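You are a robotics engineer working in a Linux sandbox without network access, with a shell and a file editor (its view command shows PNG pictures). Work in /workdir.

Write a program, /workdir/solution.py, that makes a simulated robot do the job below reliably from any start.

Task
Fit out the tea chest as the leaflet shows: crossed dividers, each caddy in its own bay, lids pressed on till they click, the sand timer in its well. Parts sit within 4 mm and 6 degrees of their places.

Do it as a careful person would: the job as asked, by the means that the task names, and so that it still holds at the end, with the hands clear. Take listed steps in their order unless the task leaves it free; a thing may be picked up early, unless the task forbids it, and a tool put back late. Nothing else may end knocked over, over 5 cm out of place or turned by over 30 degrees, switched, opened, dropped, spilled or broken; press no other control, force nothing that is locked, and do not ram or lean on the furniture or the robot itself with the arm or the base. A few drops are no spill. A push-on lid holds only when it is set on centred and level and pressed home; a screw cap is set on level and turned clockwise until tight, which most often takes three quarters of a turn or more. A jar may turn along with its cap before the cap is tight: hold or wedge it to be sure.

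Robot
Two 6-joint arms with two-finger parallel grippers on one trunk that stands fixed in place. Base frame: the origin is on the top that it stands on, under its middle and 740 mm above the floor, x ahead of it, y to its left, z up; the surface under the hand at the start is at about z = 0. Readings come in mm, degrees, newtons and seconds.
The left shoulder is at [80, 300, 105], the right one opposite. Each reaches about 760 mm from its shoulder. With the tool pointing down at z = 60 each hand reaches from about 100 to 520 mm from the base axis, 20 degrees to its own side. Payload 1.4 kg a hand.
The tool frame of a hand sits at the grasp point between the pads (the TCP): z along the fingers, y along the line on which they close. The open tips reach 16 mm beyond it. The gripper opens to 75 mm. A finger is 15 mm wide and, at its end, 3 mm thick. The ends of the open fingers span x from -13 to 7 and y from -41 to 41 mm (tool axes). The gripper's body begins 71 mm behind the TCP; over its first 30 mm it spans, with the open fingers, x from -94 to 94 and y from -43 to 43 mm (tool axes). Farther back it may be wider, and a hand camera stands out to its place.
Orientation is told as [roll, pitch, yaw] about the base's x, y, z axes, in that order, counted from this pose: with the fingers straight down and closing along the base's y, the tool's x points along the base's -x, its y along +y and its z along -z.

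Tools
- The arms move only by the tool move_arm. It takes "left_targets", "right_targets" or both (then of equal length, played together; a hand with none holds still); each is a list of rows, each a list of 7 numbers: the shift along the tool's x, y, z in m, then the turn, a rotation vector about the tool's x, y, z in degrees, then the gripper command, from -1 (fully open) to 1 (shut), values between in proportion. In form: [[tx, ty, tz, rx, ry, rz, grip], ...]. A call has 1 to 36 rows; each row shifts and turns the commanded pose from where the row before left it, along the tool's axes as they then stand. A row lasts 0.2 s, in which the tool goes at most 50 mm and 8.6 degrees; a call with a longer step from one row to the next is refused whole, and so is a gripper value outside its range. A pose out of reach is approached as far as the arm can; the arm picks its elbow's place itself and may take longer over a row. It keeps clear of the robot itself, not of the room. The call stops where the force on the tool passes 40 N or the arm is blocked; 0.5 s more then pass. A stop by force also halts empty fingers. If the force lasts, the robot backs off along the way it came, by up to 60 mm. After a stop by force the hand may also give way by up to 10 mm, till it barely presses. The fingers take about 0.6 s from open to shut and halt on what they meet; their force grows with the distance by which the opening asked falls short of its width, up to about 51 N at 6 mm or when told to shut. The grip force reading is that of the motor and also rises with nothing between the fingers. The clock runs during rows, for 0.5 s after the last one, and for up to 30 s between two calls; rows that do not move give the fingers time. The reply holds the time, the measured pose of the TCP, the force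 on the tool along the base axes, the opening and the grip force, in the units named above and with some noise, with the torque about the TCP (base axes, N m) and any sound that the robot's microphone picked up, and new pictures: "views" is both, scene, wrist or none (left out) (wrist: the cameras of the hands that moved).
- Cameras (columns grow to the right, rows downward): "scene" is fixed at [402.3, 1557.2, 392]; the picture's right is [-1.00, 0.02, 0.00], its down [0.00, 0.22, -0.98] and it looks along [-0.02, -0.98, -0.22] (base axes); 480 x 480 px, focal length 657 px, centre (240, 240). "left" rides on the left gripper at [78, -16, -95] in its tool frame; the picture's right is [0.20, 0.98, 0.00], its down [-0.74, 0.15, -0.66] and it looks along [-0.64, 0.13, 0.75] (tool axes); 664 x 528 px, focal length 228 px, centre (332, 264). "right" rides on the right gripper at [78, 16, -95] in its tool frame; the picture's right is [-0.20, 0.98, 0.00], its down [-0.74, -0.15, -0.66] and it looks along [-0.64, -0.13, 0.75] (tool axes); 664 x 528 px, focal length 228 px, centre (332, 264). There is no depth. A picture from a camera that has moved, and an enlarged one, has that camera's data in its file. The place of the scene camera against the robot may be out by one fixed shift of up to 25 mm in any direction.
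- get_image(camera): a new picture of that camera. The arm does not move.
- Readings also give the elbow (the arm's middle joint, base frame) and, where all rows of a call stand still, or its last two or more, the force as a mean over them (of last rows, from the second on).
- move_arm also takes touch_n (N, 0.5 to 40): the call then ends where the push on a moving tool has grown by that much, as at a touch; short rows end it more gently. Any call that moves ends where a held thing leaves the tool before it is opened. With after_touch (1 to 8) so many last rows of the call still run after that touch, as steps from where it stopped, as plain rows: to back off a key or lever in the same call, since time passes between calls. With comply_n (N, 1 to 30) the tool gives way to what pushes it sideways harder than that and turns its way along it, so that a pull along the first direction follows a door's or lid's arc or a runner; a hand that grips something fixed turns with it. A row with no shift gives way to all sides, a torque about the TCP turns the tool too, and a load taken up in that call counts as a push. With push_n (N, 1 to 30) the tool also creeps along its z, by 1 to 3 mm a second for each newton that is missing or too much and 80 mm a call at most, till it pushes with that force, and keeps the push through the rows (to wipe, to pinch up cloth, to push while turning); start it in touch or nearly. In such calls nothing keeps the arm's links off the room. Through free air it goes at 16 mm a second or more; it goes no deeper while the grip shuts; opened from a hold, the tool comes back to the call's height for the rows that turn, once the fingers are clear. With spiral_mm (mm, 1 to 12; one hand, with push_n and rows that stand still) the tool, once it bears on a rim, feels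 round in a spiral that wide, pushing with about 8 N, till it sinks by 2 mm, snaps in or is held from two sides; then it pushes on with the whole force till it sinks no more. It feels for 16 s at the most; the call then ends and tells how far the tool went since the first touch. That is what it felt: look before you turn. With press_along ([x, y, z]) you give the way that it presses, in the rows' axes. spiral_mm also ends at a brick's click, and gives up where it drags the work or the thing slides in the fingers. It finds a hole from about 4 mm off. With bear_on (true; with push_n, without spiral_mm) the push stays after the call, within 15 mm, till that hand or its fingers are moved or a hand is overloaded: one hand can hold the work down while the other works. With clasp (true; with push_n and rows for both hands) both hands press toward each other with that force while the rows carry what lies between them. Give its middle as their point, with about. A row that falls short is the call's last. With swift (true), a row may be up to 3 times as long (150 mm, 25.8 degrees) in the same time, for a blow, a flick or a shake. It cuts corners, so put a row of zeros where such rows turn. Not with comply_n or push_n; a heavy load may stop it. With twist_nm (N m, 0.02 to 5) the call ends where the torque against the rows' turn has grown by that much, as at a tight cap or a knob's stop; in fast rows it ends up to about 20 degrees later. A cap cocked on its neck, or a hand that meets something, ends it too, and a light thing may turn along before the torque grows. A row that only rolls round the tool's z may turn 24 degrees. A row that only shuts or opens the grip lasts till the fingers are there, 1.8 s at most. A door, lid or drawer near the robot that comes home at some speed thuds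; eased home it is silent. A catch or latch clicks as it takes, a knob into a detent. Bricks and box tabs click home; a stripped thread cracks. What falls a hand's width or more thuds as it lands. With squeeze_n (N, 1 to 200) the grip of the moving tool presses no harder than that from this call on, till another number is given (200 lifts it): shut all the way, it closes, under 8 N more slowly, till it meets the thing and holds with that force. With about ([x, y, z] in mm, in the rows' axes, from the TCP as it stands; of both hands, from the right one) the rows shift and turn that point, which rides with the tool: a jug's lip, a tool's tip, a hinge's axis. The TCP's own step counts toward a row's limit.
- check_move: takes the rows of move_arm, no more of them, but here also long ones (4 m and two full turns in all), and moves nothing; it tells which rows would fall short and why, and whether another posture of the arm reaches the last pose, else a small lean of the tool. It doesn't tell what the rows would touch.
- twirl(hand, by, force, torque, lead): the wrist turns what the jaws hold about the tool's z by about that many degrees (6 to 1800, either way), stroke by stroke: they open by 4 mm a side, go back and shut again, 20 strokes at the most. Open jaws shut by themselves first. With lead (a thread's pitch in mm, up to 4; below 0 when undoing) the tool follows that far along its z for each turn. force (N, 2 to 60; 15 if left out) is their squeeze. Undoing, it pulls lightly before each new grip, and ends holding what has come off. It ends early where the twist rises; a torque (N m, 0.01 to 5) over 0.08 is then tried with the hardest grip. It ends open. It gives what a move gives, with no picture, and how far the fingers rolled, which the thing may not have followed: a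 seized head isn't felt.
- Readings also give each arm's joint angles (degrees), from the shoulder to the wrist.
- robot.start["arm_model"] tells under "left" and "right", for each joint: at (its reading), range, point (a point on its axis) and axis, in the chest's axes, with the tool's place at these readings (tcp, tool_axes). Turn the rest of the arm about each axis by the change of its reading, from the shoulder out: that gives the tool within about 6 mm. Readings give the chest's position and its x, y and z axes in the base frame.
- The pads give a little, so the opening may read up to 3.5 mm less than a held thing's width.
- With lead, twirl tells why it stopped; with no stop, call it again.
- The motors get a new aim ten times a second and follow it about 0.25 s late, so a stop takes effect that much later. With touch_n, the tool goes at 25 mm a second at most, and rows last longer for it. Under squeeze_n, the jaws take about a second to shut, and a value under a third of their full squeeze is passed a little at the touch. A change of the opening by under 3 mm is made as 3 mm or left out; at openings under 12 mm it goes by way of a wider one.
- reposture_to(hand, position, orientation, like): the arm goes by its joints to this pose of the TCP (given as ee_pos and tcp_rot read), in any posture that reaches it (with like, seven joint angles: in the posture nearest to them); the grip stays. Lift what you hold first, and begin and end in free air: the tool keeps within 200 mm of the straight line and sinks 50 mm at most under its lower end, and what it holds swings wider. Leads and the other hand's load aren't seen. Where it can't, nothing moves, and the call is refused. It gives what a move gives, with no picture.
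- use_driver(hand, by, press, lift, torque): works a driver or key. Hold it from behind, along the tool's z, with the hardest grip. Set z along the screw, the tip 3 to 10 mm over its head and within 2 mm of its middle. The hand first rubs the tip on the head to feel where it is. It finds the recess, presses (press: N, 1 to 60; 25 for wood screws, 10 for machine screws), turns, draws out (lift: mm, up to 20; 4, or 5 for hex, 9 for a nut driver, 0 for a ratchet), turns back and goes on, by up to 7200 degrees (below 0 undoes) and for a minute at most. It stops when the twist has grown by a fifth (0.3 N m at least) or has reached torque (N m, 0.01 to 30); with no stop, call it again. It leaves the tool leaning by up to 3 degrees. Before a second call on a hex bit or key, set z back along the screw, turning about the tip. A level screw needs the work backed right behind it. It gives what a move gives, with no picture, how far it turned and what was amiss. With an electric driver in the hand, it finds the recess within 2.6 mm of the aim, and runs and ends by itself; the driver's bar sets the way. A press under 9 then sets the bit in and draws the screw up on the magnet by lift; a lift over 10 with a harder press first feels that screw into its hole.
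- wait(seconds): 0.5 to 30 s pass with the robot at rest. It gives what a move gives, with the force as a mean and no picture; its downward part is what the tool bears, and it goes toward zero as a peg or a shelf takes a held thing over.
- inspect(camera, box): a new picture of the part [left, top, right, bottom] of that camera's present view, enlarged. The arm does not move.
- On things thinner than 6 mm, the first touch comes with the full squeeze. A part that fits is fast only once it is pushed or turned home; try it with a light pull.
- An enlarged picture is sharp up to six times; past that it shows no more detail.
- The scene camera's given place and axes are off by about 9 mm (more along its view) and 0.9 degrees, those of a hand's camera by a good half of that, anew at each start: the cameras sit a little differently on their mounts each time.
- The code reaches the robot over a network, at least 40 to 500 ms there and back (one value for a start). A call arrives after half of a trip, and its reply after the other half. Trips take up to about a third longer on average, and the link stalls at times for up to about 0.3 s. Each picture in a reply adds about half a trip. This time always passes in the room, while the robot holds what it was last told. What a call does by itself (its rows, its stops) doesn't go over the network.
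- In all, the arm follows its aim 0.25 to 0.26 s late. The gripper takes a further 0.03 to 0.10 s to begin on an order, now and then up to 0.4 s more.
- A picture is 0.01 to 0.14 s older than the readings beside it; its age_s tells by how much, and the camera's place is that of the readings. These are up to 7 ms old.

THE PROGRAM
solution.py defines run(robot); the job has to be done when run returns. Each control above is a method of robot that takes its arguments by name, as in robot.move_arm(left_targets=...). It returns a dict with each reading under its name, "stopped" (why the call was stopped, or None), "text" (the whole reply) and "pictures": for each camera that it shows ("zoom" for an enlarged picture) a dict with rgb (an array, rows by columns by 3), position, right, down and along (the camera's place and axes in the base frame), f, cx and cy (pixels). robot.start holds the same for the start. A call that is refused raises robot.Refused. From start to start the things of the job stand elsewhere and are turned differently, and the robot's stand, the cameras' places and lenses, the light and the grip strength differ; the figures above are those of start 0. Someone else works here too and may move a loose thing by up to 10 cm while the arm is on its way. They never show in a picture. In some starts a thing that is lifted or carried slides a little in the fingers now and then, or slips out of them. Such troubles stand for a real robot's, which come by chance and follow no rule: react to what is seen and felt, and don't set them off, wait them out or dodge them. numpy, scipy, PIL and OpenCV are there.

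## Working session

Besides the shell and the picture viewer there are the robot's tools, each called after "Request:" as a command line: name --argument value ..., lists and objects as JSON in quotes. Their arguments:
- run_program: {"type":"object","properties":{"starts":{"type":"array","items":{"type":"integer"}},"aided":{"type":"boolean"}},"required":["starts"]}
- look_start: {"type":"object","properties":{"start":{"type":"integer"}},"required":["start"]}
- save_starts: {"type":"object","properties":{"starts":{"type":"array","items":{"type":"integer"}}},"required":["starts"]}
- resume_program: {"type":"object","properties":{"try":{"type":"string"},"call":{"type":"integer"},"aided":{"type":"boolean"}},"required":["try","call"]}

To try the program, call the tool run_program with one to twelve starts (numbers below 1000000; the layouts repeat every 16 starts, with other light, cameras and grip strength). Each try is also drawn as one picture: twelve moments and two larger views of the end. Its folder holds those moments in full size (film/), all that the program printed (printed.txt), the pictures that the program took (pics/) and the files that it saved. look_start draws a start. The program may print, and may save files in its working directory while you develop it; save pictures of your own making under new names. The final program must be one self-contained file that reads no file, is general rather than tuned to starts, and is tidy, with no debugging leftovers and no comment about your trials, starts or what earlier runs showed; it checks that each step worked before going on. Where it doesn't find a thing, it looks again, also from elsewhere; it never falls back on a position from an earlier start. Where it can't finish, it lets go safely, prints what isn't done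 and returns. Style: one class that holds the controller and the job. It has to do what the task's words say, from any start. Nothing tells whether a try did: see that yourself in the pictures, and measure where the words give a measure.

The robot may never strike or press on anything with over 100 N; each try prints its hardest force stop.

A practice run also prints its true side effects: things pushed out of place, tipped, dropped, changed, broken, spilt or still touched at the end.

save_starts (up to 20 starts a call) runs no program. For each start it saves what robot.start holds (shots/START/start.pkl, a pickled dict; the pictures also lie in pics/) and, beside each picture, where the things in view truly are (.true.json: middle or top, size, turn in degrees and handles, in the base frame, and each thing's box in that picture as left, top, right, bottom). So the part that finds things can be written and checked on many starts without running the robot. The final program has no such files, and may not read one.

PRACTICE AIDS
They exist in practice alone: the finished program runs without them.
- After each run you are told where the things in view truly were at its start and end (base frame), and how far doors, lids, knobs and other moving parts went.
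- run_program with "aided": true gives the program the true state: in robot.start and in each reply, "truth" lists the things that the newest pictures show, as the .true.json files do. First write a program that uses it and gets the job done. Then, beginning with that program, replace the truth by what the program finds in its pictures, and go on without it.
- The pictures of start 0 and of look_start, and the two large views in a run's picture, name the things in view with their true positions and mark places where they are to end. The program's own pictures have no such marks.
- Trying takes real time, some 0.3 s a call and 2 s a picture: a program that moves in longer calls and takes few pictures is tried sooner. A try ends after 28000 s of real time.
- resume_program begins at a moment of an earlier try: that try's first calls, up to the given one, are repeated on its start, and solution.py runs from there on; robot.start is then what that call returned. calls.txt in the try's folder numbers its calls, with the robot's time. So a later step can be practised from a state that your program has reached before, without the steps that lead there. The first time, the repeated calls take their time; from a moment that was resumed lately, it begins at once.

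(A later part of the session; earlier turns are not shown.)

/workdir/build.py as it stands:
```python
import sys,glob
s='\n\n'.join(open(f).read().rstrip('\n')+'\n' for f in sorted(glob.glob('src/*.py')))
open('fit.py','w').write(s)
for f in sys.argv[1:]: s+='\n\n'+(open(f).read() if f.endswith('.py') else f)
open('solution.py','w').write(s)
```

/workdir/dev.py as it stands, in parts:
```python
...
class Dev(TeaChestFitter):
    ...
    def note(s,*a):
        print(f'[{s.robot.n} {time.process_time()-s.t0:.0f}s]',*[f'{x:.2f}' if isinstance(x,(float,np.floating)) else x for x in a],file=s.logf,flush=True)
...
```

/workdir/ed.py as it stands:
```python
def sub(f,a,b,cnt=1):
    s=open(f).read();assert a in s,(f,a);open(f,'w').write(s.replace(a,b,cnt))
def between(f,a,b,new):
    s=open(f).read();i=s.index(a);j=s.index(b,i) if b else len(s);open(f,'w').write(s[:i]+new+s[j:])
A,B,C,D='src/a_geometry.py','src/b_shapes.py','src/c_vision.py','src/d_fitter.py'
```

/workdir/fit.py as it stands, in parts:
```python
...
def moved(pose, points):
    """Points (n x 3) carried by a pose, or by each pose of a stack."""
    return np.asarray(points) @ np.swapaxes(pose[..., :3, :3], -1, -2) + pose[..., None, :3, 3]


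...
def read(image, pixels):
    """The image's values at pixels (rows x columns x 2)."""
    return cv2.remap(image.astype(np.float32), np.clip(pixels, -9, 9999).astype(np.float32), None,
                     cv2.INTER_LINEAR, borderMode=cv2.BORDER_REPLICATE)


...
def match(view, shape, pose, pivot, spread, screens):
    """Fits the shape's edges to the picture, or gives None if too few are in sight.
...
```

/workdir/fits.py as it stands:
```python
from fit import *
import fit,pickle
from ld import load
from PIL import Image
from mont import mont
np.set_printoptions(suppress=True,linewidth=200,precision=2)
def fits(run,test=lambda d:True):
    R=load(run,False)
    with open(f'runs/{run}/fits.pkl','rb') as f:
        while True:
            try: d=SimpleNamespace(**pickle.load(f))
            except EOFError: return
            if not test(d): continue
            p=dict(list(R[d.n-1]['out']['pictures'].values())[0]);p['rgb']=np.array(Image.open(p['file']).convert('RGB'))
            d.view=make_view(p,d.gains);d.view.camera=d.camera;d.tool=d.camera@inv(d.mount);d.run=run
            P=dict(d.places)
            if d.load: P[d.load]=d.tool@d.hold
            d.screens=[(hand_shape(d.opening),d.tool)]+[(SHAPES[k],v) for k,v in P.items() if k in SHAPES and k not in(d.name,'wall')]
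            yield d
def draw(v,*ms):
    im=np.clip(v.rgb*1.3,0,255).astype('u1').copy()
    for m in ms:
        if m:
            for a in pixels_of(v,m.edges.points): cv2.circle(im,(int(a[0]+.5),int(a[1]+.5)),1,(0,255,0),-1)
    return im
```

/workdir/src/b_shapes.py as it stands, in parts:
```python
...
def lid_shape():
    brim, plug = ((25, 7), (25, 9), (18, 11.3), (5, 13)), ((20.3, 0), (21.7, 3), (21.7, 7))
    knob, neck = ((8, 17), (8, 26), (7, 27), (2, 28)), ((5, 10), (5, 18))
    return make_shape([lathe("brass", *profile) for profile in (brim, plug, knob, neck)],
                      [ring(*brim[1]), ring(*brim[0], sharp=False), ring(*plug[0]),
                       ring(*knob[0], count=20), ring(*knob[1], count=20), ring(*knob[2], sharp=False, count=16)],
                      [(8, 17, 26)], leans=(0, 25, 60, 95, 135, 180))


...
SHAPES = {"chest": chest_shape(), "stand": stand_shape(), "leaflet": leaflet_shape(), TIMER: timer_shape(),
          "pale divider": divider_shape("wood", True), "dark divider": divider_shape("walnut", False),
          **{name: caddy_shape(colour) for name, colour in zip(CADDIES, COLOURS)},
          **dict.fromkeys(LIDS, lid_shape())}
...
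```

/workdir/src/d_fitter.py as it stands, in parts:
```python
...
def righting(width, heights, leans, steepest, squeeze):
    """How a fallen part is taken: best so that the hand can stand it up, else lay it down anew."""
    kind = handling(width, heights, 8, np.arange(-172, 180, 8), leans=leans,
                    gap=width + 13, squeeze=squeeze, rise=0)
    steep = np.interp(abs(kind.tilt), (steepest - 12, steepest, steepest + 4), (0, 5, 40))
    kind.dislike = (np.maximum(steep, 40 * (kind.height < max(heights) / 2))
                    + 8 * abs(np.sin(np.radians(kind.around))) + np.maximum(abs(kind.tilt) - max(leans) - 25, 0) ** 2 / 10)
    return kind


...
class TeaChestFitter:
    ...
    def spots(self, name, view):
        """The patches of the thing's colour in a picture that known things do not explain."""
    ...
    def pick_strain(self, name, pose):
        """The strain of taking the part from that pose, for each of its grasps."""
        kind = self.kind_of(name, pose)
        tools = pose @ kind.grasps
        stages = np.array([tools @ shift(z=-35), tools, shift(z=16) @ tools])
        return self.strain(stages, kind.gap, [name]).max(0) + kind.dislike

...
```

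```bash
cd /workdir && sed -n 421,840p src/d_fitter.py
```

```text
        found = match(view, shape, pose, pivot, spread, screens)
        if not found:
            return SimpleNamespace(view=view, pose=pose, quality=0.0, merit=0.0, share=0.0, colour=0.0)
        found.view = view
        found.colour = colour_scores(view, shape, found.pose, np.zeros((1, 3)), screens)[0][0]
        found.merit = found.quality * found.colour ** 0.5 * min(1, found.share / 0.6)
        return found

    def fit_resting(self, view, name, pose, doubt):
        """Matches a thing near that pose; what stands upright is taken to stay so."""
        shape = self.shapes[name]
        if lean(pose) > 1:
            return self.fit(view, name, pose, pose @ shift(*shape.middle), [doubt] * 3 + [1.5 * doubt] * 2 + [0.01])
        spread = (doubt, doubt, 0.6 * doubt, 0.4, 0.4, 0.01 if shape.drums else 0.4 * doubt)
        found = self.fit(view, name, pose, pose @ shift(z=shape.height), spread)
        found.pose = levelled(found.pose @ shift(z=shape.height)) @ shift(z=-shape.height)
        return found

    def fit_guess(self, view, name, pose):
        """Matches a thing of which the lean is only guessed. A lean has to explain the picture better."""
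        if lean(pose) < 1:
            return self.fit_resting(view, name, pose, 4 if self.shapes[name].drums else 6)
        pivot = along_ray(view, moved(pose, [self.shapes[name].middle])[0])
        found = self.fit(view, name, pose, pivot, (7, 4, 4, 8, 8, 8))
        found.pose = levelled(found.pose, 7)
        found.quality -= 0.06
        return found

    def confirm(self, name, doubt, view=None):
        """Measures anew a thing that should be about where it was. Tells whether it is in sight."""
        pose = self.places[name]
        found = self.fit_resting(view or self.look_at((name, pose), margin=6 + 3 * doubt), name, pose, doubt)
        hidden = found.share < 0.3
        if found.quality < 0.75:
            wider = self.fit_resting(self.look_at((name, pose), margin=12 + 6 * doubt), name, pose, 2 * doubt + 2)
            found = wider if wider.quality > found.quality + 0.05 else found
        if found.quality > 0.6:
            whole = "chest" if name in self.done else name
            self.set_place(whole, found.pose @ inv(pose) @ self.places[whole])
        elif not hidden:
            raise Missing(name)
        return found.quality > 0.6

    def review(self):
        """Makes sure that the things near the hand are still in their places."""
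        view = self.look()
        for name in (*CADDIES, *LIDS, TIMER, "stand", "chest"):
            if name not in self.carriers and norm((self.places[name] - self.tool())[:2, 3]) < 220:
                found = self.fit_resting(view, name, self.places[name], 3)
                if found.share > 0.7 and found.quality < 0.55:
                    self.confirm(name, 4)

    def guesses(self, view, name, spot, depths=(0,)):
        """The likeliest poses of a thing whose patch of colour is seen towards a spot.

        Depths are relative. Once the work has begun, a part may lean, lie or rest on other things.
        """
        shape, screens = self.outline(name), self.screens(view, name)
        ray, leans = spot - view.camera[:3, 3], shape.leans if self.table else (0,)
        poses = []
        for angle in leans:
            results = []
            for yaw in range(0, 360, 20 if angle % 180 else 360 if shape.drums else 15):
                pose = turn(Z, yaw) @ leaning(shape, angle)
                way = spot - moved(pose, [shape.patch])[0]
                pose = shift(*way - ray * way[Z] / ray[Z]) @ pose
                rises = np.outer(depths, ray)
                if len(leans) > 1:
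                    rises = np.outer(range(0, 90, 17), ray / ray[Z])
                    rises = rises[self.gaps(moved(pose, shape.corners[::6]) + rises[:, None]).min(1) < 12]
                shifts = (table_shifts(0.5 * shape.radius, 1.5 * shape.band) + rises[:, None]).reshape(-1, 3)
                scores, share = colour_scores(view, shape, pose, shifts, screens)
                results.append((scores.max() * min(1, share / 0.6), shift(*shifts[scores.argmax()]) @ pose))
            results.sort(key=lambda result: -result[0])
            poses += [pose for score, pose in results[:2 if angle else 4] if score > 0.15]
        return poses

    def vacant(self, point):
        """Whether something could be there, given what is known to be elsewhere."""
        return self.gaps(point[None], DIVIDERS, table=False)[0] > 3 and norm(point - self.arm.foot[:3, 3]) < 885

    def spots(self, name, view):
        """The patches of the thing's colour in a picture that known things do not explain."""
        shape, screens = self.outline(name), self.screens(view, name)
        if self.table:
            screens = [(other, pose) for other, pose in screens
                       if other.solids[0].colour in ("paper", "black") or alike_in_colour(shape, other)]
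        return [spot for spot in blobs(view, shape) if (self.table or self.vacant(np.append(spot[:2], 10)))
                and in_sight(view, np.array([[*spot[:2], shape.height]]), screens)[0]]

    def suspects(self, name, views):
        """Poses at which the thing seems to be in these pictures, the likeliest first."""
        shape = self.outline(name)
        spots = sorted(((view, spot) for view in views for spot in self.spots(name, view)),
                       key=lambda pair: norm(pair[0].camera[:2, 3] - pair[1][:2]))
        tried, results = [], []
        for view, spot in spots:
            if sum(norm(spot - other) < shape.radius for other in tried) < 3:
                tried.append(spot)
                results += [self.fit_guess(view, name, pose) for pose in self.guesses(view, name, spot)]
        for found in results:
            scores, shares = zip(*[colour_scores(view, shape, found.pose, table_shifts(4, 2),
                                                 self.screens(view, name)) for view in views])
            weights = np.square(shares)
            found.belief = found.quality * np.max(scores, 1) @ weights / (weights.sum() + 0.1)
        self.report(name, results)
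        return [found.pose for found in sorted(results, key=lambda found: -found.belief)
                if found.belief > 0.08 and self.vacant(moved(found.pose, [shape.middle])[0])]

    def high_postures(self, swings, count):
        """Random postures in which the hand is well above the things and clear of all."""
        low, high = np.clip(sorted(swings), *sorted(self.arm.inward * SWINGS))
        joints = self.random.uniform((low, -35, 35, 20, -25, -105), (high, 50, 130, 84, 25, 105), (count, 6))
        wrists = link_poses(joints * (0, 1, 1, 1, 1, 1))[4]
        joints = joints[(wrists[:, X, 3] > 80) & (self.lowest(tool_at(self.arm, joints)) > 125)]
        return joints[np.minimum(*self.clearance(joints, 75)) > 35]

    def viewpoint(self, name, points, worth):
        """A posture with a near, free and new sight of points of the thing; worth rates cameras for them."""
        arm, middle = self.arm, points.mean(0)
        joints = self.high_postures(bearing(middle - arm.foot[:3, 3]) + np.array([-45, 45]), 4000)
        cameras = tool_at(arm, joints) @ arm.mount
        sights = overlooked(cameras, points) * worth(cameras) + 1e-9
        scores = sights.mean(1) / np.maximum(norm(cameras[:, :3, 3] - middle, axis=1), 190)
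        for camera in self.outlooks:
            scores *= np.clip(norm((cameras - camera)[:, :3, 3], axis=1) / 100, 0.5, 1)
        best = np.argsort(-scores)[:250]
        shares = [np.average(in_sight(view, points, self.screens(view, name)), weights=weights)
                  for view, weights in zip(map(self.view_from, cameras[best]), sights[best])]
        index = best[self.choose(-scores[best] * (np.square(shares) + 0.01), tool_at(arm, joints[best])) or 0]
        self.outlooks.append(cameras[index])
        return joints[index]

    def examine(self, name, pose):
        """Looks closely whether the thing is about there and, if so, notes its place.

        Once things may have fallen, two sights have to agree.
        """
        shape = self.shapes[name]

        def worth(cameras):
            ends = (pose, end_for_end(shape, pose)) if shape.mark and self.table else ()
            return 0.5 + sum(mark_faces(shape, end, cameras)[:, None] for end in ends)

        for needed in (0.5, 0.5, 0.5, 0.0):
            self.stand_off(self.viewpoint(name, moved(pose, shape.corners[::5]), worth))
            view = self.look_at((name, pose), margin=30)
            guesses = [pose, *self.guesses(view, name, moved(pose, [shape.patch])[0])]
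            found = max((self.fit_guess(view, name, guess) for guess in guesses),
                        key=lambda found: found.merit * found.quality)
            before, now = moved(np.array([pose, found.pose]), [shape.middle])[:, 0]
            self.note('examine', name, found.quality, found.colour, found.share, lean(found.pose), now.round(), norm(now - before))
            if found.quality < 0.7 or found.colour < 0.12 or found.share < 0.25 or not self.vacant(now):
                break
            pose, verdict = found.pose, 1.0
            if self.table:
                verdict = right_way_up(view, shape, pose, self.screens(view, name))
                self.note('verdict', verdict)
            if abs(verdict) >= needed and (not self.table or norm(now - before) < 10):
                self.set_place(name, levelled(end_for_end(shape, pose), 7) if verdict < 0 else pose)
                return
        self.dismissed.append((shape, pose[:2, 3]))

    def find(self, name, views):
        """Examines the places where the lost thing may be, going by hints and by the pictures."""
        if name in self.hints:
            self.examine(name, self.hints.pop(name))
        enough = len(self.dismissed) + 3
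        for pose in self.suspects(name, views) if name in self.lost else ():
            refusals = sum(shape is self.shapes[name] and norm(spot - pose[:2, 3]) < 30
                           for shape, spot in self.dismissed)
            if name in self.lost and refusals < 2 and len(self.dismissed) < enough:
                self.examine(name, pose)

    def hunt(self, views=()):
        """Looks at ever new parts of the table till all lost things are found."""
        arm = self.arm
        cells = table_shifts(780, 30) + (*arm.foot[:2, 3], 10)
        cells = cells[(cells[:, X] > -120) & (norm(cells - arm.foot[:3, 3], axis=1) < 790) & (self.gaps(cells) > 5)]
        odds = np.exp(-norm(cells - {**self.lost, **self.places}["chest"][:3, 3], axis=1) / 150)
        for name in self.lost.keys() & self.hints:
            odds += 20 * np.exp(-norm(cells[:, :2] - self.lost[name][:2, 3], axis=1) / 60)
        for count in range(36):
            if count % 12 == 0:
                self.dismissed, self.outlooks = [], []
            for name in [name for name in self.lost if name not in self.carriers]:
                self.find(name, views)
            if not self.lost:
                return
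            for view in views:
                seen = in_sight(view, cells, self.screens(view, None))
                odds *= 1 - overlooked(view.camera, cells) * np.where(seen, 0.95, 0.2)
            postures = self.high_postures(arm.inward * SWINGS, 2000)
            gains = [overlooked(camera, cells) @ odds for camera in tool_at(arm, postures) @ arm.mount]
            self.stand_off(postures[np.argmax(gains)])
            views = [self.look()]
        raise Defeat("not found: " + ", ".join(self.lost))

    # ------------------------------------------------------------------------ getting to know the table

    def look_out(self, swing):
        """Takes a picture from high up; the table shows the camera's colours, the fingers its mount."""
        arm = self.arm
        self.swing(LOOKOUT + (swing * arm.inward, 0, 0, 0, 0, 0))
        picture = self.snap()
        arm.gains = table_gains(picture) if arm.gains is None else arm.gains
        view = self.look(picture)
        fingers = match(view, view.hand, self.tool(), view.camera, (5, 5, 5, 0.4, 0.4, 0.4), [])
        view.mount = inv(fingers.pose) @ view.camera
        arm.views.append(view)
        return view

    def spot_chest(self, swings):
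        """Looks out in these directions for the chest, at any distance and lean."""
        arm = self.arm
        for view in map(self.look_out, swings):
            for spot in blobs(view, self.shapes["chest"]):
                for pose in self.guesses(view, "chest", spot, depths=(-0.15, 0, 0.15)):
                    pivot = along_ray(view, moved(pose, [self.shapes["chest"].middle])[0])
                    arm.sights.append(self.fit(view, "chest", pose, pivot, (25, 4, 4, 4, 4, 4)))
        arm.sights = sorted(filter(convincing, arm.sights),
                            key=lambda found: found.merit * found.quality * found.share)[-1:]
        arm.mount = arm.mount @ to_pose(np.median([to_step(inv(arm.mount) @ view.mount) for view in arm.views], 0))
        self.swing(LOOKOUT)

    def choose_arm(self):
        """Finds the chest and takes the arm on its side."""
        for self.arm in self.arms:
            self.swing(LOOKOUT)
        for swings in ((0, 25, 50), (-12, 12, 37), (-25, 62, 75)):
            for self.arm in self.arms:
                self.spot_chest(swings)
            sights = [found for arm in self.arms for found in arm.sights]
            if sights:
                self.arm = self.arms[int(max(sights, key=lambda found: found.merit).pose[Y, 3] < 0)]
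                if self.arm.sights:
                    return
        raise Defeat("not found: chest")

    def calibrate(self):
        """Finds the arm's errors that make all sights of the chest agree on one level pose."""
        arm = self.arm
        newest = arm.sights[-1]
        newest.seen = inv(newest.view.camera) @ newest.pose @ newest.anchor
        doubt = 100 * to_step(inv(newest.seen) @ to_pose(np.diag(CAMERA_DOUBT) / 100) @ newest.seen)
        newest.root = np.linalg.cholesky(inv(2 * inv(newest.firmness) + doubt.T @ doubt)).T
        joints, ways, seen, anchors, roots = map(np.array, zip(*[
            (found.view.joints, found.view.way, found.seen, found.anchor, found.root) for found in arm.sights]))
        chest = shift(z=-newest.pose[Z, 3]) @ levelled(newest.pose, 90)
        home = (arm.foot @ link_poses(arm.home)[-1])[:3, 3]

        def misfits(values):
            arm.errors = USUAL_ERRORS + ERROR_SPREAD * values[3:].reshape(-1, 6)
            self.places["chest"] = chest @ shift(*10 * values[:2]) @ turn(Z, values[2])
            measured = tool_at(arm, joints, ways) @ arm.mount @ seen
            steps = (roots @ to_step(inv(measured) @ self.places["chest"] @ anchors)[..., None])[..., 0]
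            steps /= (1 + (steps ** 2).sum(1, keepdims=True) / 20) ** 0.25
            self.misfit = norm(steps, axis=1)
            return np.r_[steps.ravel(), values[3:], (tool_at(arm, arm.home)[:3, 3] - home) / (1, 1, 3)]

        start = np.r_[0, 0, 0, ((arm.errors - USUAL_ERRORS) / ERROR_SPREAD).ravel()]
        misfits(least_squares(misfits, start, max_nfev=60).x)
        for view in arm.views:
            view.camera = tool_at(arm, view.joints, view.way) @ arm.mount

    def sight_chest(self, view):
        found = self.fit(view, "chest", self.places["chest"], view.camera, (5, 5, 5, 1.5, 1.5, 1.5))
        if convincing(found):
            self.arm.sights.append(found)
            self.calibrate()

    def chest_viewpoints(self, count):
        """Postures that see the chest, as unlike each other as can be."""
        arm, middle = self.arm, moved(self.places["chest"], [self.shapes["chest"].middle])[0]
        joints = self.high_postures(bearing(middle - arm.foot[:3, 3]) + np.array([-40, 40]), 6000)
        x, y, z = moved(inv(tool_at(arm, joints) @ arm.mount), [middle])[:, 0].T
        joints = joints[(abs(x) < 0.6 * z) & (abs(y / z + 0.5) < 0.2) & (z > 150) & (z < 300)]
        chosen = [arm.joints]
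        for _ in range(min(count, len(joints))):
            apart = norm((joints[:, None] - chosen) / (40, 25, 30, 25, 25, 70), axis=2)
            chosen.append(joints[apart.min(1).argmax()])
        return sorted(chosen[1:], key=lambda posture: posture[5])

    def spot_leaflet(self):
        """Notes where the leaflet stands, so that the arm keeps off it and off all behind it."""
        arm, chest = self.arm, self.places["chest"][:2, 3]
        direction = bearing(chest - arm.foot[:2, 3])
        views = sorted(arm.views, key=lambda view: abs(view.joints[0] - direction))[:3]
        pose, score = find_leaflet(views, chest, direction)
        if score < 0.15:
            views = [self.look_out(direction * arm.inward + aside) for aside in (-35, 0, 35)]
            pose, score = find_leaflet(views, chest, direction)
        self.note('leaflet', score)
        if score >= 0.15:
            self.places["leaflet"] = self.places["wall"] = pose

    def survey(self):
        """Chooses the arm, learns its errors and finds the things."""
        self.choose_arm()
        arm = self.arm
        self.shapes["robot"], self.places["robot"] = robot_shape(arm.inward), np.eye(4)
        self.calibrate()
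        for swing in (-25, 75, 100):
            self.look_out(swing)
        for view in arm.views:
            if view is not arm.sights[0].view:
                self.sight_chest(view)
        self.spot_leaflet()
        for posture in self.chest_viewpoints(8):
            self.stand_off(posture)
            arm.views.append(self.look())
            self.sight_chest(arm.views[-1])
        self.hunt(arm.views)
        self.table = ConvexHull([pose[:2, 3] for pose in (arm.foot, *self.places.values())])

    # ------------------------------------------------------------------------ planning

    def kind_of(self, name, pose):
        if name in CADDIES and name in self.done:
            return TURNING
        return (RIGHTING if fallen(pose) else HANDLING)[name]

    def strain(self, tools, gap, spared):
        """How awkward tool poses are for the arm; over 100 where they cannot be taken."""
        joints = joints_at(self.arm, tools)
        free = room(self.arm, joints - (0, 0, 0, 9, 0, 0))
        costs = (0.01 * abs(joints[..., 5]) + 0.03 * abs(joints[..., 4]) + 0.2 * np.maximum(10 - free, 0)
                 + np.maximum(overbend(self.arm, joints) + 10, 0) ** 2 / 40
                 + np.maximum(18 - slack(self.arm, joints), 0) ** 2 / 12)
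        costs[free < 0] += 1000
        if (free >= 0).any():
            fingers, body = self.clearance(joints[free >= 0], gap, spared)
            costs[free >= 0] += (np.maximum(5 - fingers, 0) + 0.2 * np.maximum(25 - body, 0)
                                 + 100 * ((fingers < -1) | (body < 4)))
        return costs

    def pick_strain(self, name, pose):
        """The strain of taking the part from that pose, for each of its grasps."""
        kind = self.kind_of(name, pose)
        tools = pose @ kind.grasps
        stages = np.array([tools @ shift(z=-35), tools, shift(z=16) @ tools])
        return self.strain(stages, kind.gap, [name]).max(0) + kind.dislike

    def put_strain(self, name, tools, kind):
        return self.strain(np.array([tools, shift(z=kind.rise + 16) @ tools]), kind.width + 3, [name]).max(0)

    def seatings(self, name):
        """For each of the part's grasps: the least strain of seating it, and the tool's pose for that."""
        kind, (base, seat) = HANDLING[name], SEATS[name]
        tools = self.places[base] @ seat @ kind.grasps
        costs = self.put_strain(name, tools, kind) + 100 * (abs(kind.tilt) > kind.steepest)
        alike = np.arange(len(costs)).reshape(-1, len(kind.turns), kind.headings // len(kind.turns))
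        best = np.take_along_axis(alike, costs[alike].argmin(1)[:, None], 1)
        best = np.broadcast_to(best, alike.shape).ravel()
        return costs[best], tools[best]

    def whims(self, name, count):
        """Random costs that make the choice of a grasp vary after setbacks."""
        return self.random.uniform(0, 3 * self.setbacks[name], count)

    def choose(self, costs, *stops):
        """The cheapest option whose stops (a tool pose for each option) the hand reaches, or None."""
        return next((index for index in np.argsort(costs)[:30]
                     if costs[index] < 100 and all(self.reaches(tools[index]) for tools in stops)), None)

    def free_spots(self):
        """Spots on the table with room for a part, the handiest first, and their costs."""
        foot, sides = self.arm.foot[:3, 3] * (1, 1, 0), self.table.equations
        spots = table_shifts(640, 20) + foot
        spots = spots[(spots[:, :2] @ sides[:, :2].T + sides[:, 2] < 0).all(1)]
        free = self.gaps(spots + (0, 0, 10), table=False)
        costs = (0.4 * (80 - free) + 0.015 * norm(spots - self.tool()[:3, 3], axis=1)
                 + 0.03 * abs(norm(spots - foot, axis=1) - 380) + 1000 * (free < 45))
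        return spots[np.argsort(costs)], np.sort(costs)

    def resting_place(self):
        """A free place on the table for the load, from which it can be taken again and seated.

        What cannot be stood up yet is laid with its top towards the arm.
        """
        arm, name, foot = self.arm, self.load, self.arm.foot[:3, 3]
        shape, (base, seat), sides = self.shapes[name], SEATS[name], len(HANDLING[name].turns)
        goal, seating, (spots, spot_costs) = self.places[base] @ seat, self.seatings(name)[0], self.free_spots()
        for angle in self.kind.leans:
            attitude = leaning(shape, angle) @ turn(Z, 90 - bearing(self.hold[Y, :3]))
            poses = shift(*spots.T)[:, None] @ turn(Z, np.arange(0, 360, 15)) @ attitude
            usable = np.flatnonzero((room(arm, joints_at(arm, poses @ inv(self.hold))) > 5).any(1))[:60:3]
            poses = poses[usable].reshape(-1, 4, 4)
            facing = turn(Z, -bearing(poses[:, :3, 3] - foot)) @ poses
            twist = wrapped(sides * (heading(facing) - heading(goal) + bearing(goal[:3, 3] - foot))) / sides
            costs = (spot_costs[usable].repeat(24) + self.put_strain(name, poses @ inv(self.hold), self.kind)
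                     + (20 * facing[:, X, Z] if angle else 0.04 * abs(twist)))
            order = np.argsort(costs)[:20]
            if not angle:
                costs[order] += [min(50, (self.pick_strain(name, pose) + seating).min()) / 2 for pose in poses[order]]
            best = self.choose(costs[order], poses[order] @ inv(self.hold))
            if best is not None:
                self.note('rest', angle, poses[order[best]][:2, 3], costs[order[best]])
                return poses[order[best]]
        raise Setback(f"there is no room to put the {name} down")

    # ------------------------------------------------------------------------ handling

    def check_grip(self):
        if abs(self.opening() - self.kind.width - 0.5) > 4.5:
            raise Missing(self.load)

    def measure_hold(self, doubt, view=None):
        """Measures how the load sits in the fingers, where it may have slid. Tells whether it is seen."""
        self.check_grip()
        tool, name = self.tool(), self.load
        view = view or self.look_at((name, tool @ self.hold))

        def fit(slide, swing, doubt):
            pivot = tool @ shift(z=8)
            pose = shift(z=-slide) @ pivot @ turn(Y, swing) @ shift(z=-8) @ self.hold
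            return self.fit(view, name, pose, pivot, doubt * np.array([1, 0.3, 1, 0.5, 2, 0.4]))

        found = fit(0, 0, doubt)
        if found.quality < 0.8:
```

```bash
cd /workdir && sed -n '841,$p' src/d_fitter.py; cat t12.py
```

```text
            wider = max((fit(slide, swing, 4) for slide, swing in product((0, 7, 14), (0, -20, 20))),
                        key=lambda other: other.quality)
            found = wider if wider.quality > found.quality + 0.05 else found
        if found.quality > 0.62:
            self.hold = inv(tool) @ found.pose
        return found.quality > 0.62

    def visit(self, name, grasp):
        """Looks at the part from above the way to that grasp. Tells whether it is in sight."""
        self.stand_off(self.way_up(self.posture(self.places[name] @ grasp @ shift(z=-35)))[-1])
        return self.confirm(self.undermost(name), 4)

    def read_label(self, name, doubt):
        """Turns a caddy's pose, off by about doubt, so that its label is at the front, if that is seen."""
        odds = np.where(abs(wrapped(np.arange(360))) <= doubt, 1.0, 0.002)
        for _ in range(5):
            ends = np.add.outer(self.random.choice(360, 20, p=odds / odds.sum()), LABEL_ENDS).ravel()
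            ends = wall_frames(self.places[name], ends) @ shift(z=48)
            self.stand_off(self.viewpoint(name, ends[:, :3, 3], partial(squareness, ends)))
            if self.confirm(self.undermost(name), 4):
                view = self.look_at((name, self.places[name]))
                seen = self.confirm(name, 2, view)
                steps = label_steps(view, self.places[name], self.screens(view, name))
                self.note('label', name, steps.max(), (steps >= 0).sum(), self.err(name, self.places[name] @ turn(Z, steps.argmax())))
                if seen and steps.max() > 0.3:
                    self.set_place(name, self.places[name] @ turn(Z, steps.argmax()))
                    return True
                odds[steps >= 0] *= 0.01
        return False

    def grip(self, name, grasp):
        """Closes in on the part, measuring its place at each stage, and shuts the fingers on it."""
        kind = self.kind = self.kind_of(name, self.places[name])
        self.visit(name, grasp)
        self.review()
        self.arm.gap = kind.gap
        self.travel(self.posture(self.places[name] @ grasp @ shift(z=-35)))
        self.confirm(self.undermost(name), 2.5)
        self.glide(self.places[name] @ grasp @ shift(z=-28))
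        if not self.confirm(name, 1.5):
            raise Missing(name)
        self.glide(self.places[name] @ grasp @ shift(z=-3), pace=5, touch_n=6)
        self.confirm(name, 1)
        self.glide(self.places[name] @ grasp, pace=5, touch_n=6)
        miss = to_step(inv(self.places[name] @ grasp) @ self.tool())
        if norm(miss[:3]) > 5:
            raise Setback(f"the fingers do not get round the {name}")
        self.set_gap(0, squeeze_n=kind.squeeze)
        self.note('closed', self.opening(), miss)

    def pick(self, name, grasp):
        """Grips the part, lifts it clear and measures how it is held."""
        self.grip(name, grasp)
        sunk = boxed(moved(inv(self.places["chest"]), [self.places[name][:3, 3]])[:, :2],
                     self.shapes["chest"].corners[:, :2], 0)[0]
        self.hints[name] = self.places[name]
        self.carriers.pop(name, None)
        self.load, self.hold = name, inv(self.tool()) @ self.places.pop(name)
        self.hold[Y, 3] -= (self.hold @ grasp)[Y, 3]
        self.check_grip()
        if sunk and self.kind.rise:
            self.draw_out(SEATS[name][0], self.kind.rise + 16)
        else:
            self.lift(16)
        self.measure_hold(1.5)

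    def draw_in(self, name):
        """Slides a far lid nearer with the fingers laid on its knob. Tells whether there was a way."""
        place = self.places[name]
        length = norm((place - self.arm.foot)[:2, 3]) - 620
        tools = place @ STROKES
        ahead = turn(Z, bearing(tools[:, :3, Z]))
        pulls = ahead @ shift(-np.linspace(0, length, 24))[:, None] @ inv(ahead)
        free = self.gaps((pulls @ place)[..., :3, 3] + (0, 0, 8), [name], table=False).min(0)
        costs = (self.strain(pulls[::3] @ tools, 0, [name]).max(0) + 100 * (free < 28)
                 + 0.3 * np.maximum(45 - free, 0) + 0.3 * (122 - lean(tools)))
        index = self.choose(costs, tools) if length > 15 else None
        if index is None:
            return False
        self.note('draw', name, length, costs[index], lean(tools[index]), joints_at(self.arm, tools[index]))
        self.drag(name, STROKES[index], pulls[:, index])
        return True

    def roll_clear(self, name):
        """Rolls or slides a lying part a little, towards where it is easier to take."""
        place, radius = self.places[name], RIGHTING[name].width / 2
        axis = moved(place, np.linspace((0, 0, 12), (0, 0, self.shapes[name].height - 12), 3))

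        def hindrance(way):
            return (sum(self.pick_strain(name, shift(*times * way) @ place).min() for times in (1.5, 4))
                    - 10 * self.gaps(axis + way, [name], table=False).min())

        way = min(radius * turn(Z, bearing(place[:3, Z]) + np.arange(0, 360, 90))[:, :3, X], key=hindrance)
        tools = (shift(*(axis - 0.4 * way + (0, 0, radius)).T)[:, None] @ TOUCHES).reshape(-1, 4, 4)
        pulls = shift(*np.linspace(0, 2.4 * way, 20).T)
        costs = self.strain(np.array([shift(z=30), *pulls[::19]])[:, None] @ tools, 0, [name]).max(0)
        index = self.choose(costs + 0.1 * (180 - lean(tools)) + np.repeat((2, 0, 2), len(TOUCHES)), tools)
        if index is None:
            raise Setback(f"the fallen {name} is out of reach")
        self.note('roll', name, way, costs[index], lean(tools[index]))
        self.drag(name, inv(place) @ tools[index], pulls)

    def drag(self, name, stroke, pulls):
        """Lays the shut fingers on the part and draws it along under them."""
        self.visit(name, stroke)
        self.review()
        self.arm.gap = 0
        self.travel(self.posture(shift(z=30) @ self.places[name] @ stroke))
        self.confirm(name, 2.5)
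        self.glide(shift(z=12) @ self.places[name] @ stroke)
        self.confirm(name, 1.5)
        self.glide(shift(z=7) @ self.places[name] @ stroke)
        self.glide(shift(z=-8) @ self.places[name] @ stroke, pace=1.5, touch_n=3)
        self.push(2, [self.tool()] * 6)
        start = self.tool()
        self.note('touched', to_step(inv(self.places[name]) @ start @ inv(stroke)))
        self.push(2, pulls @ start)
        self.places[name] = shift(*(self.tool() - start)[:2, 3]) @ self.places[name]
        self.lift(25)
        self.confirm(name, 4)

    def let_go(self, name):
        """Opens the fingers just enough and draws them back."""
        self.set_gap(min(75, self.opening() + (6 if name in CADDIES else 14)))
        self.glide(shift(z=15) @ self.tool() @ shift(z=-20), pace=7)

    def release(self):
        name, self.load = self.load, None
        self.places[name] = levelled(self.tool() @ self.hold)
        self.let_go(name)

    def set_down(self):
        """Puts a divider back in its stand, and any other load on a free part of the table."""
        if self.load in DIVIDERS:
            self.insert("stand", IN_STAND[self.load], 12)
        else:
            pose = self.resting_place()
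            self.travel(self.posture(shift(z=15) @ pose @ inv(self.hold)))
            if self.measure_hold(1.5):
                self.glide(shift(z=8) @ pose @ inv(self.hold))
            self.glide(shift(z=-12) @ pose @ inv(self.hold), pace=2.5, touch_n=4)
        self.release()

    def insert(self, base, seat, rise):
        """Lines the load up over a seat on the base and lowers it by rise into it."""
        name = self.load
        seats = seat @ self.kind.turns
        seat = seats[self.put_strain(name, self.places[base] @ seats @ inv(self.hold), self.kind).argmin()]

        def above(gap):
            return self.places[base] @ seat @ shift(z=rise + gap) @ inv(self.hold)

        self.travel(self.posture(above(16)))
        self.confirm(base, 3)
        self.hints[name] = self.places[base] @ seat
        for _ in range(7):
            if not self.measure_hold(1.5):
                raise Setback(f"the {name} is not seen in the fingers")
            self.glide(above(8))
            view = self.look_at((name, self.tool() @ self.hold), (name, self.places[base] @ seat), margin=22)
            self.measure_hold(0.8, view)
            self.confirm(base, 1.2, view)
            self.glide(above(4.5))
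            self.glide(above(2))
            goal = self.places[base] @ seat
            if self.enter(goal, rise) and self.sink(goal, rise) and (name not in LIDS or self.press_home()):
                return
            self.draw_out(base, rise + 16 - self.height_over(goal))
        raise Setback(f"the {name} does not go in")

    def height_over(self, goal):
        self.check_grip()
        return (inv(goal) @ self.tool() @ self.hold)[Z, 3]

    def wiggle(self, goal, force, radius):
        """Bears down while the load goes round a small circle over its goal."""
        angles = 1.3 * np.arange(8) + self.random.uniform(0, 6.3)
        radii = radius * np.array([0, 0, 1, 1, 1, 1, 1, 0])
        circle = shift(radii * np.cos(angles), radii * np.sin(angles), self.height_over(goal))
        self.push(force, goal @ circle @ turn(Z, 0.8 * radii * np.sin(0.6 * angles)) @ inv(self.hold))
        self.note('  wiggle', force, to_step(inv(goal) @ self.tool() @ self.hold))

    def enter(self, goal, rise):
        """Feels for the mouth of the seat and tells whether the load has dipped into it."""
        for radius in (0.6, 0.8, 1.1, 1.4):
            self.wiggle(goal, 2.5, radius)
            if self.height_over(goal) < max(rise - 6, 4):
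                return True
        return False

    def sink(self, goal, rise):
        """Lowers the load the rest of the way. A divider is kept level, or it would wedge."""
        for force in (3, 5, 8, 11):
            if self.height_over(goal) > 3 and self.load in DIVIDERS:
                seen = self.measure_hold(1.5)
                ends = moved(inv(goal) @ self.tool() @ self.hold, [(-DIVIDER_END, 0, 0), (DIVIDER_END, 0, 0)])
                if not seen or ends[:, Z].max() > rise - 2.5:
                    return False
                self.glide(goal @ shift(z=self.height_over(goal)) @ inv(self.hold))
            if self.height_over(goal) > 4:
                self.glide(goal @ shift(z=-3) @ inv(self.hold), pace=3, touch_n=5)
            if self.height_over(goal) > 3:
                self.wiggle(goal, force, 0.6)
        self.note('down', to_step(inv(goal) @ self.tool() @ self.hold))
        return self.height_over(goal) < 4.5

    def draw_out(self, base, height):
        """Lifts the load out of its seat. If the base comes along, both are put back."""
        low = self.tool()
        self.lift(height)
        found = self.fit_resting(self.look_at((base, self.places[base])), base, self.places[base], 2.5)
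        if found.share > 0.15 and found.quality < 0.55:
            self.glide(low, pace=3, touch_n=12)
            self.release()
            raise Missing(base)

    def press_home(self):
        """Presses the held lid on, ever harder, and tells whether it has clicked."""
        start = self.tool()
        for force in range(6, 31, 4):
            self.push(force, [shift(z=(self.tool() - start)[Z, 3]) @ start] * 6)
            if self.load in self.clicked:
                break
        self.note('pressed', force, self.clicked)
        self.lift(force / 4)
        return self.load in self.clicked

    def offset(self, name):
        """The shift and the turn of the part from its seat."""
        base, seat = SEATS[name]
        misses = to_step(inv(self.places[base] @ seat @ HANDLING[name].turns) @ self.places[name])
        return misses[abs(misses[:, 5]).argmin()]

    def sits(self, name):
        """Whether the part is seen to be in its seat; a lid has to have clicked there."""
        if name in LIDS:
            return name in self.clicked
        if norm(self.offset(name)[:3]) > 20:
            return False
        view = self.look_at((name, self.places[name]), ("chest", self.places["chest"]))
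        self.confirm("chest", 2, view)
        self.confirm(name, 2, view)
        miss = self.offset(name)
        self.note('sits', name, miss)
        return norm(miss[:2]) < 5 and abs(miss[Z]) < 3 and (name not in DIVIDERS or abs(miss[5]) < 4)

    def stand_up(self, name):
        """Turns a fallen part as far towards upright as one grasp can, and looks how it then rests."""
        place, grasps = self.places[name], RIGHTING[name].grasps
        index = self.choose(self.pick_strain(name, place) + 8 * abs((place @ grasps)[:, Z, Y]), place @ grasps)
        if index is None:
            self.roll_clear(name)
            return
        self.note('stand up', name, wrapped(bearing(place[:3, Z]) - bearing((place - self.arm.foot)[:3, 3])), lean(place), RIGHTING[name].tilt[index], RIGHTING[name].height[index], self.pick_strain(name, self.places[name])[index])
        self.pick(name, grasps[index])
        self.set_down()
        self.lose(name)

    def carry(self, name):
        """Takes the part to its seat or, where one grasp cannot do that, to a handier place."""
        kind, place = HANDLING[name], self.places[name]
        if len(kind.turns) > 2:
            self.places[name] = place @ turn(Z, bearing((place - self.arm.foot)[:3, 3]) - heading(place))
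        known = name not in CADDIES or self.read_label(name, 180)
        tools = self.places[name] @ kind.grasps
        costs = self.pick_strain(name, self.places[name]) + self.whims(name, len(tools))
        seating, seated_tools = self.seatings(name)
        both = costs + seating + 100 * (costs + seating > costs.min() + seating.min() + 12)
        direct = self.choose(both, tools, seated_tools) if known else None
        index = self.choose(costs, tools) if direct is None else direct
        if name in LIDS and (index is None or costs[index] > 20) and self.draw_in(name):
            return
        if index is None:
            raise Setback(f"the {name} is out of reach")
        self.note('plan', name, direct, costs[index], seating[index], kind.tilt[index])
        self.pick(name, kind.grasps[index])
        if direct is None:
            self.set_down()
        else:
            self.insert(*SEATS[name], kind.rise)
            self.release()

    # ------------------------------------------------------------------------ the whole job

    def lose(self, name):
        """Notes that a thing has to be looked for, together with all that it rests in."""
        if name == self.load:
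            self.lost[name], self.load = self.tool() @ self.hold, None
            self.set_gap(min(75, self.kind.width + 8))
        else:
            name = self.undermost(name)
            self.hints[name] = self.places[name]
            self.forget(name)

    def fit_part(self, name):
        """Takes the part one stage nearer to its seat and tells whether it sits there."""
        if fallen(self.places[name]):
            self.stand_up(name)
            return False
        if not self.sits(name):
            self.carry(name)
            if not self.sits(name):
                return False
        self.done.add(name)
        self.carriers[name], seat = SEATS[name]
        if name in LIDS:
            self.places[name] = self.places[self.carriers[name]] @ seat
        return True

    def face_front(self, name):
        """Tells whether a seated caddy can stay as it is; else turns it, by its lid if it has one."""
        for _ in range(2):
            seen = self.read_label(name, 15)
            self.note('twist', name, self.offset(name)[5], self.twist(name))
            if not seen or abs(self.offset(name)[5]) < 3.2:
                return True
        twist, top = np.clip(self.offset(name)[5], -40, 40), (name, *self.riders(name))[-1]
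        place, kind = self.places[top], self.kind_of(top, self.places[top])
        fingers, _ = self.clearance(joints_at(self.arm, place @ kind.grasps), kind.gap, [name, top])
        costs = self.pick_strain(top, place) + np.maximum(12 - fingers, 0)
        index = self.choose(costs + self.whims(name, len(costs)), place @ kind.grasps)
        if index is None:
            raise Setback(f"the {name} cannot be turned")
        self.note('turn', top, fingers[index], kind.tilt[index])
        self.grip(top, kind.grasps[index])
        self.glide(shift(z=1) @ self.places[top] @ turn(Z, -twist) @ inv(self.places[top]) @ self.tool())
        self.set_place(name, self.places[name] @ turn(Z, -twist))
        self.let_go(top)
        return False

    def persevere(self, attempt, names, rounds):
        """Makes the attempt on each part, the handiest first, and again after setbacks, till all have worked."""
        left, trouble = list(names), Setback("a part does not sit as it should")
        for _ in range(rounds):
            name = left[0]
            try:
                self.hunt()
                if self.load:
                    self.set_down()
                name = min(left, key=lambda part: self.pick_strain(part, self.places[part]).min()
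                           + 5 * self.setbacks[part])
                if attempt(name):
                    left.remove(name)
            except Setback as setback:
                self.note('TROUBLE', repr(setback))
                trouble = setback
                self.setbacks[name] += 1
                if isinstance(setback, Missing):
                    self.lose(setback.name)
            if not left:
                return
        raise trouble

    def withdraw(self):
        """Puts down what the hand still holds, if need be right where it is, and takes the hand clear."""
        self.places, self.lost = {**self.lost, **self.places}, {}
        with suppress(Setback, self.robot.Refused):
            if self.load:
                self.set_down()
        with suppress(Setback, self.robot.Refused):
            if self.load:
                self.glide(shift(z=-self.lowest(self.tool()) - 8) @ self.tool(), pace=4, touch_n=4)
                self.release()
            self.travel(LOOKOUT)

    def run(self):
        try:
            self.survey()
            for names in (DIVIDERS[:1], DIVIDERS[1:], CADDIES, LIDS, (TIMER,)):
                self.persevere(self.fit_part, names, 12 + 3 * len(names))
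                if names in (CADDIES, LIDS):
                    with suppress(Setback):
                        self.persevere(self.face_front, CADDIES, 11)
        except (Setback, Defeat, self.robot.Refused) as trouble:
            print(f"Stopped: {trouble}.")
        for name in SEATS:
            if name not in self.done:
                print(f"Not done: the {name} is not fitted.")
            elif name in CADDIES and abs(self.offset(name)[5]) > 6:
                print(f"Not done: the label of the {name} does not face the front.")
        self.withdraw()


def run(robot):
    TeaChestFitter(robot).run()
from fits import *
import glob,re,time
res=[]
for f in sorted(glob.glob('runs/0[23]*/log.txt')):
    run=f[5:-8]
    if run<'029': continue
    t=open(f).read();n0=int(re.search(r'\[(\d+) \d+s\] misfit',t).group(1))
    N={int(l[1:].split()[0]) for l in open(f) if '] examine lid' in l and int(l[1:].split()[0])>n0}
    if not N: continue
    R=load(run,False);got={}
    for d in fits(run,lambda d:d.n in N and d.name in LIDS and d.n not in got and len(got)<14): got[d.n]=d
    for d in got.values():
        T=[t for t in R[d.n-1]['out'].get('truth',[]) if t['name']=='caddy lid' and norm(t['centre']-moved(d.pose,[(0,0,14)])[0])<45 and all(norm(t['centre'][:2]-p[:2,3])>15 for k,p in d.places.items() if k in LIDS)]
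        if not T: continue
        s=TeaChestFitter(SimpleNamespace(start=R[0]['out']));s.arm=s.arms[d.arm=='right'];s.arm.mount=d.mount;s.places=d.places;s.lost={d.name:d.pose};s.table=1;s.shapes['robot']=robot_shape(1);d.view.hand=hand_shape(d.opening)
        G=[d.pose,*s.guesses(d.view,d.name,moved(d.pose,[SHAPES[d.name].patch])[0])]
        m=max((s.fit_guess(d.view,d.name,g) for g in G),key=lambda f:f.merit*f.quality)
        res.append((T[0]['tilt'],lean(m.pose),norm(T[0]['centre']-moved(m.pose,[(0,0,14)])[0]),m.quality,m.colour,m.share))
        if T[0]['tilt']>5 or res[-1][1]>5 or m.quality<.75: print(run,d.n,np.array(res[-1]))
print(len(res))
```

```bash
cd /workdir && cp -r src src_ctx6 && python - <<'E'
from ed import *
sub(B,"((20.3, 0), (21.7, 3), (21.7, 7))","((19.7, 0), (21.7, 2.5), (21.7, 7))")
sub(D,"""            guesses = [pose, *self.guesses(view, name, moved(pose, [shape.patch])[0])]
""","""            spots = [moved(pose, [shape.patch])[0]]
            spots += [spot for spot in self.spots(name, view) if 12 < norm(spot - spots[0]) < 60][:2]
            guesses = [pose] + [guess for spot in spots for guess in self.guesses(view, name, spot)]
""")
sub('t12.py',"G=[d.pose,*s.guesses(d.view,d.name,moved(d.pose,[SHAPES[d.name].patch])[0])]","S=[moved(d.pose,[SHAPES[d.name].patch])[0]];S+=[p for p in s.spots(d.name,d.view) if 12<norm(p-S[0])<60][:2];G=[d.pose]+[g for p in S for g in s.guesses(d.view,d.name,p)]")
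E
python build.py dev.py && time python t12.py
```

```text
029_start3 333 [135.   134.54   4.27   0.87   0.99   1.  ]
030_start1 674 [135.   134.95   3.17   0.92   0.91   1.  ]
030_start1 677 [135.   134.98   2.73   0.88   0.66   1.  ]
030_start1 731 [135.   134.66   1.63   0.9    0.9    1.  ]
030_start6 602 [135.   134.75   0.95   0.93   0.95   1.  ]
030_start6 810 [ 0.   65.87 40.06 -0.06  0.    0.  ]
031_start8 567 [180.   179.88   1.85   0.91   0.78   0.85]
031_start8 570 [180.   146.44  15.72   0.39   0.93   0.39]
031_start8 575 [180.   179.52   1.51   0.93   0.85   0.72]
031_start8 581 [180.   175.24  21.51   0.82   1.     0.26]
031_start9 622 [134.    45.35   9.29   0.59   0.8    0.89]
031_start9 625 [134.   133.69   2.25   0.87   0.82   1.  ]
031_start9 628 [134.   134.07   3.41   0.86   0.85   0.71]
031_start9 639 [134.   133.86   3.26   0.89   0.93   0.98]
58
real	1m12.646s
user	1m11.925s
sys	0m0.883s
```

```bash
cd /workdir && cat > build.py <<'E'
import sys,glob,re
s='\n\n'.join(open(f).read().rstrip('\n')+'\n' for f in sorted(glob.glob('src/*.py')))
open('fit.py','w').write(s)
if len(sys.argv)==1:
    s=''.join(l for l in s.splitlines(True) if not re.match(r'\s*self\.(note\(|report\(|misfit =)',l))
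for f in sys.argv[1:]: s+='\n\n'+(open(f).read() if f.endswith('.py') else f)
open('solution.py','w').write(s)
E
cat > lint.py <<'E'
import ast,re,collections
s=open('solution.py').read();t=ast.parse(s)
W=collections.Counter(re.findall(r'[A-Za-z_]\w*',s))
for n in ast.walk(t):
    if isinstance(n,(ast.FunctionDef,ast.ClassDef)) and W[n.name]<2: print('unused def',n.name)
    if isinstance(n,ast.Attribute) and isinstance(n.ctx,ast.Store) and W[n.attr]<2: print('unused attr',n.attr)
    if isinstance(n,ast.alias) and W[n.asname or n.name]<2: print('unused import',n.name)
    if isinstance(n,ast.FunctionDef):
        st={m.id for m in ast.walk(n) if isinstance(m,ast.Name) and isinstance(m.ctx,ast.Store)}|{a.arg for a in n.args.args}
        ld={m.id for m in ast.walk(n) if isinstance(m,ast.Name) and isinstance(m.ctx,ast.Load)}
        if st-ld-{'_','self'}: print('unused local',n.name,st-ld-{'_','self'})
ld={m.id for m in ast.walk(t) if isinstance(m,ast.Name) and isinstance(m.ctx,ast.Load)}
for n in t.body:
    if isinstance(n,ast.Assign):
        for m in ast.walk(n):
            if isinstance(m,ast.Name) and isinstance(m.ctx,ast.Store) and m.id not in ld: print('unused global',m.id)
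C=[n for n in t.body if isinstance(n,ast.ClassDef)][-1]
M={n.name for n in C.body if isinstance(n,ast.FunctionDef)}
A=[n for n in ast.walk(C) if isinstance(n,ast.Attribute) and isinstance(n.value,ast.Name) and n.value.id=='self']
S={n.attr for n in A if isinstance(n.ctx,ast.Store)};L={n.attr for n in A if isinstance(n.ctx,ast.Load)}
print('undefined',L-S-M,'unread',(S|M)-L)
for i,l in enumerate(s.splitlines(),1):
    if len(l)>116: print(i,len(l),l.strip()[:70])
print(len(s.splitlines()),'lines',sum(len(l)>100 for l in s.splitlines()),'over 100')
E
python build.py && python lint.py && grep -n "note\|truth\|report" solution.py
```

```text
undefined set() unread {'run', '__init__'}
717 123 + 8 * abs(np.sin(np.radians(kind.around))) + np.maximum(abs(kind.tilt)
1492 118 costs[order] += [min(50, (self.pick_strain(name, pose) + seating).min(
1887 lines 100 over 100
1234:        """Looks closely whether the thing is about there and, if so, notes its place.
```

```bash
cd /workdir && python - <<'E'
from ed import *
sub(D,"""                    + 8 * abs(np.sin(np.radians(kind.around))) + np.maximum(abs(kind.tilt) - max(leans) - 25, 0) ** 2 / 10)""",
"""                    + 8 * abs(np.sin(np.radians(kind.around)))
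                    + np.maximum(abs(kind.tilt) - max(leans) - 25, 0) ** 2 / 10)""")
sub(D,"""                costs[order] += [min(50, (self.pick_strain(name, pose) + seating).min()) / 2 for pose in poses[order]]""",
"""                costs[order] += [min(50, (self.pick_strain(name, pose) + seating).min()) / 2
                                 for pose in poses[order]]""")
sub(D,"""        except (Setback, Defeat, self.robot.Refused) as trouble:
            print(f"Stopped: {trouble}.")""","""        except Exception as trouble:  # whatever stops the job, the hand still has to let go safely
            self.note('STOP', __import__('traceback').format_exc()[-700:])
            print(f"Stopped: {trouble}.")""")
E
python build.py && python lint.py; python build.py dev.py; cat fl
```

```text
undefined set() unread {'run', '__init__'}
1889 lines 98 over 100
#!/bin/bash
./lg $1 "TROUBLE|CRASH|END|rest|Error|DROP|stand up|DEFEAT|roll|REPLY" 100 | grep -v thud | uniq -f2 | sed 's/TROUBLE //; s/ is not where it was//; s/ [0-9]*s\]/]/; s/\.[0-9]*\([] ]\)/\1/g; s/  */ /g' | awk '/DROP/{print $1,$2,$3; getline; if ($0 !~ /Missing/) print; next} {print}'
```

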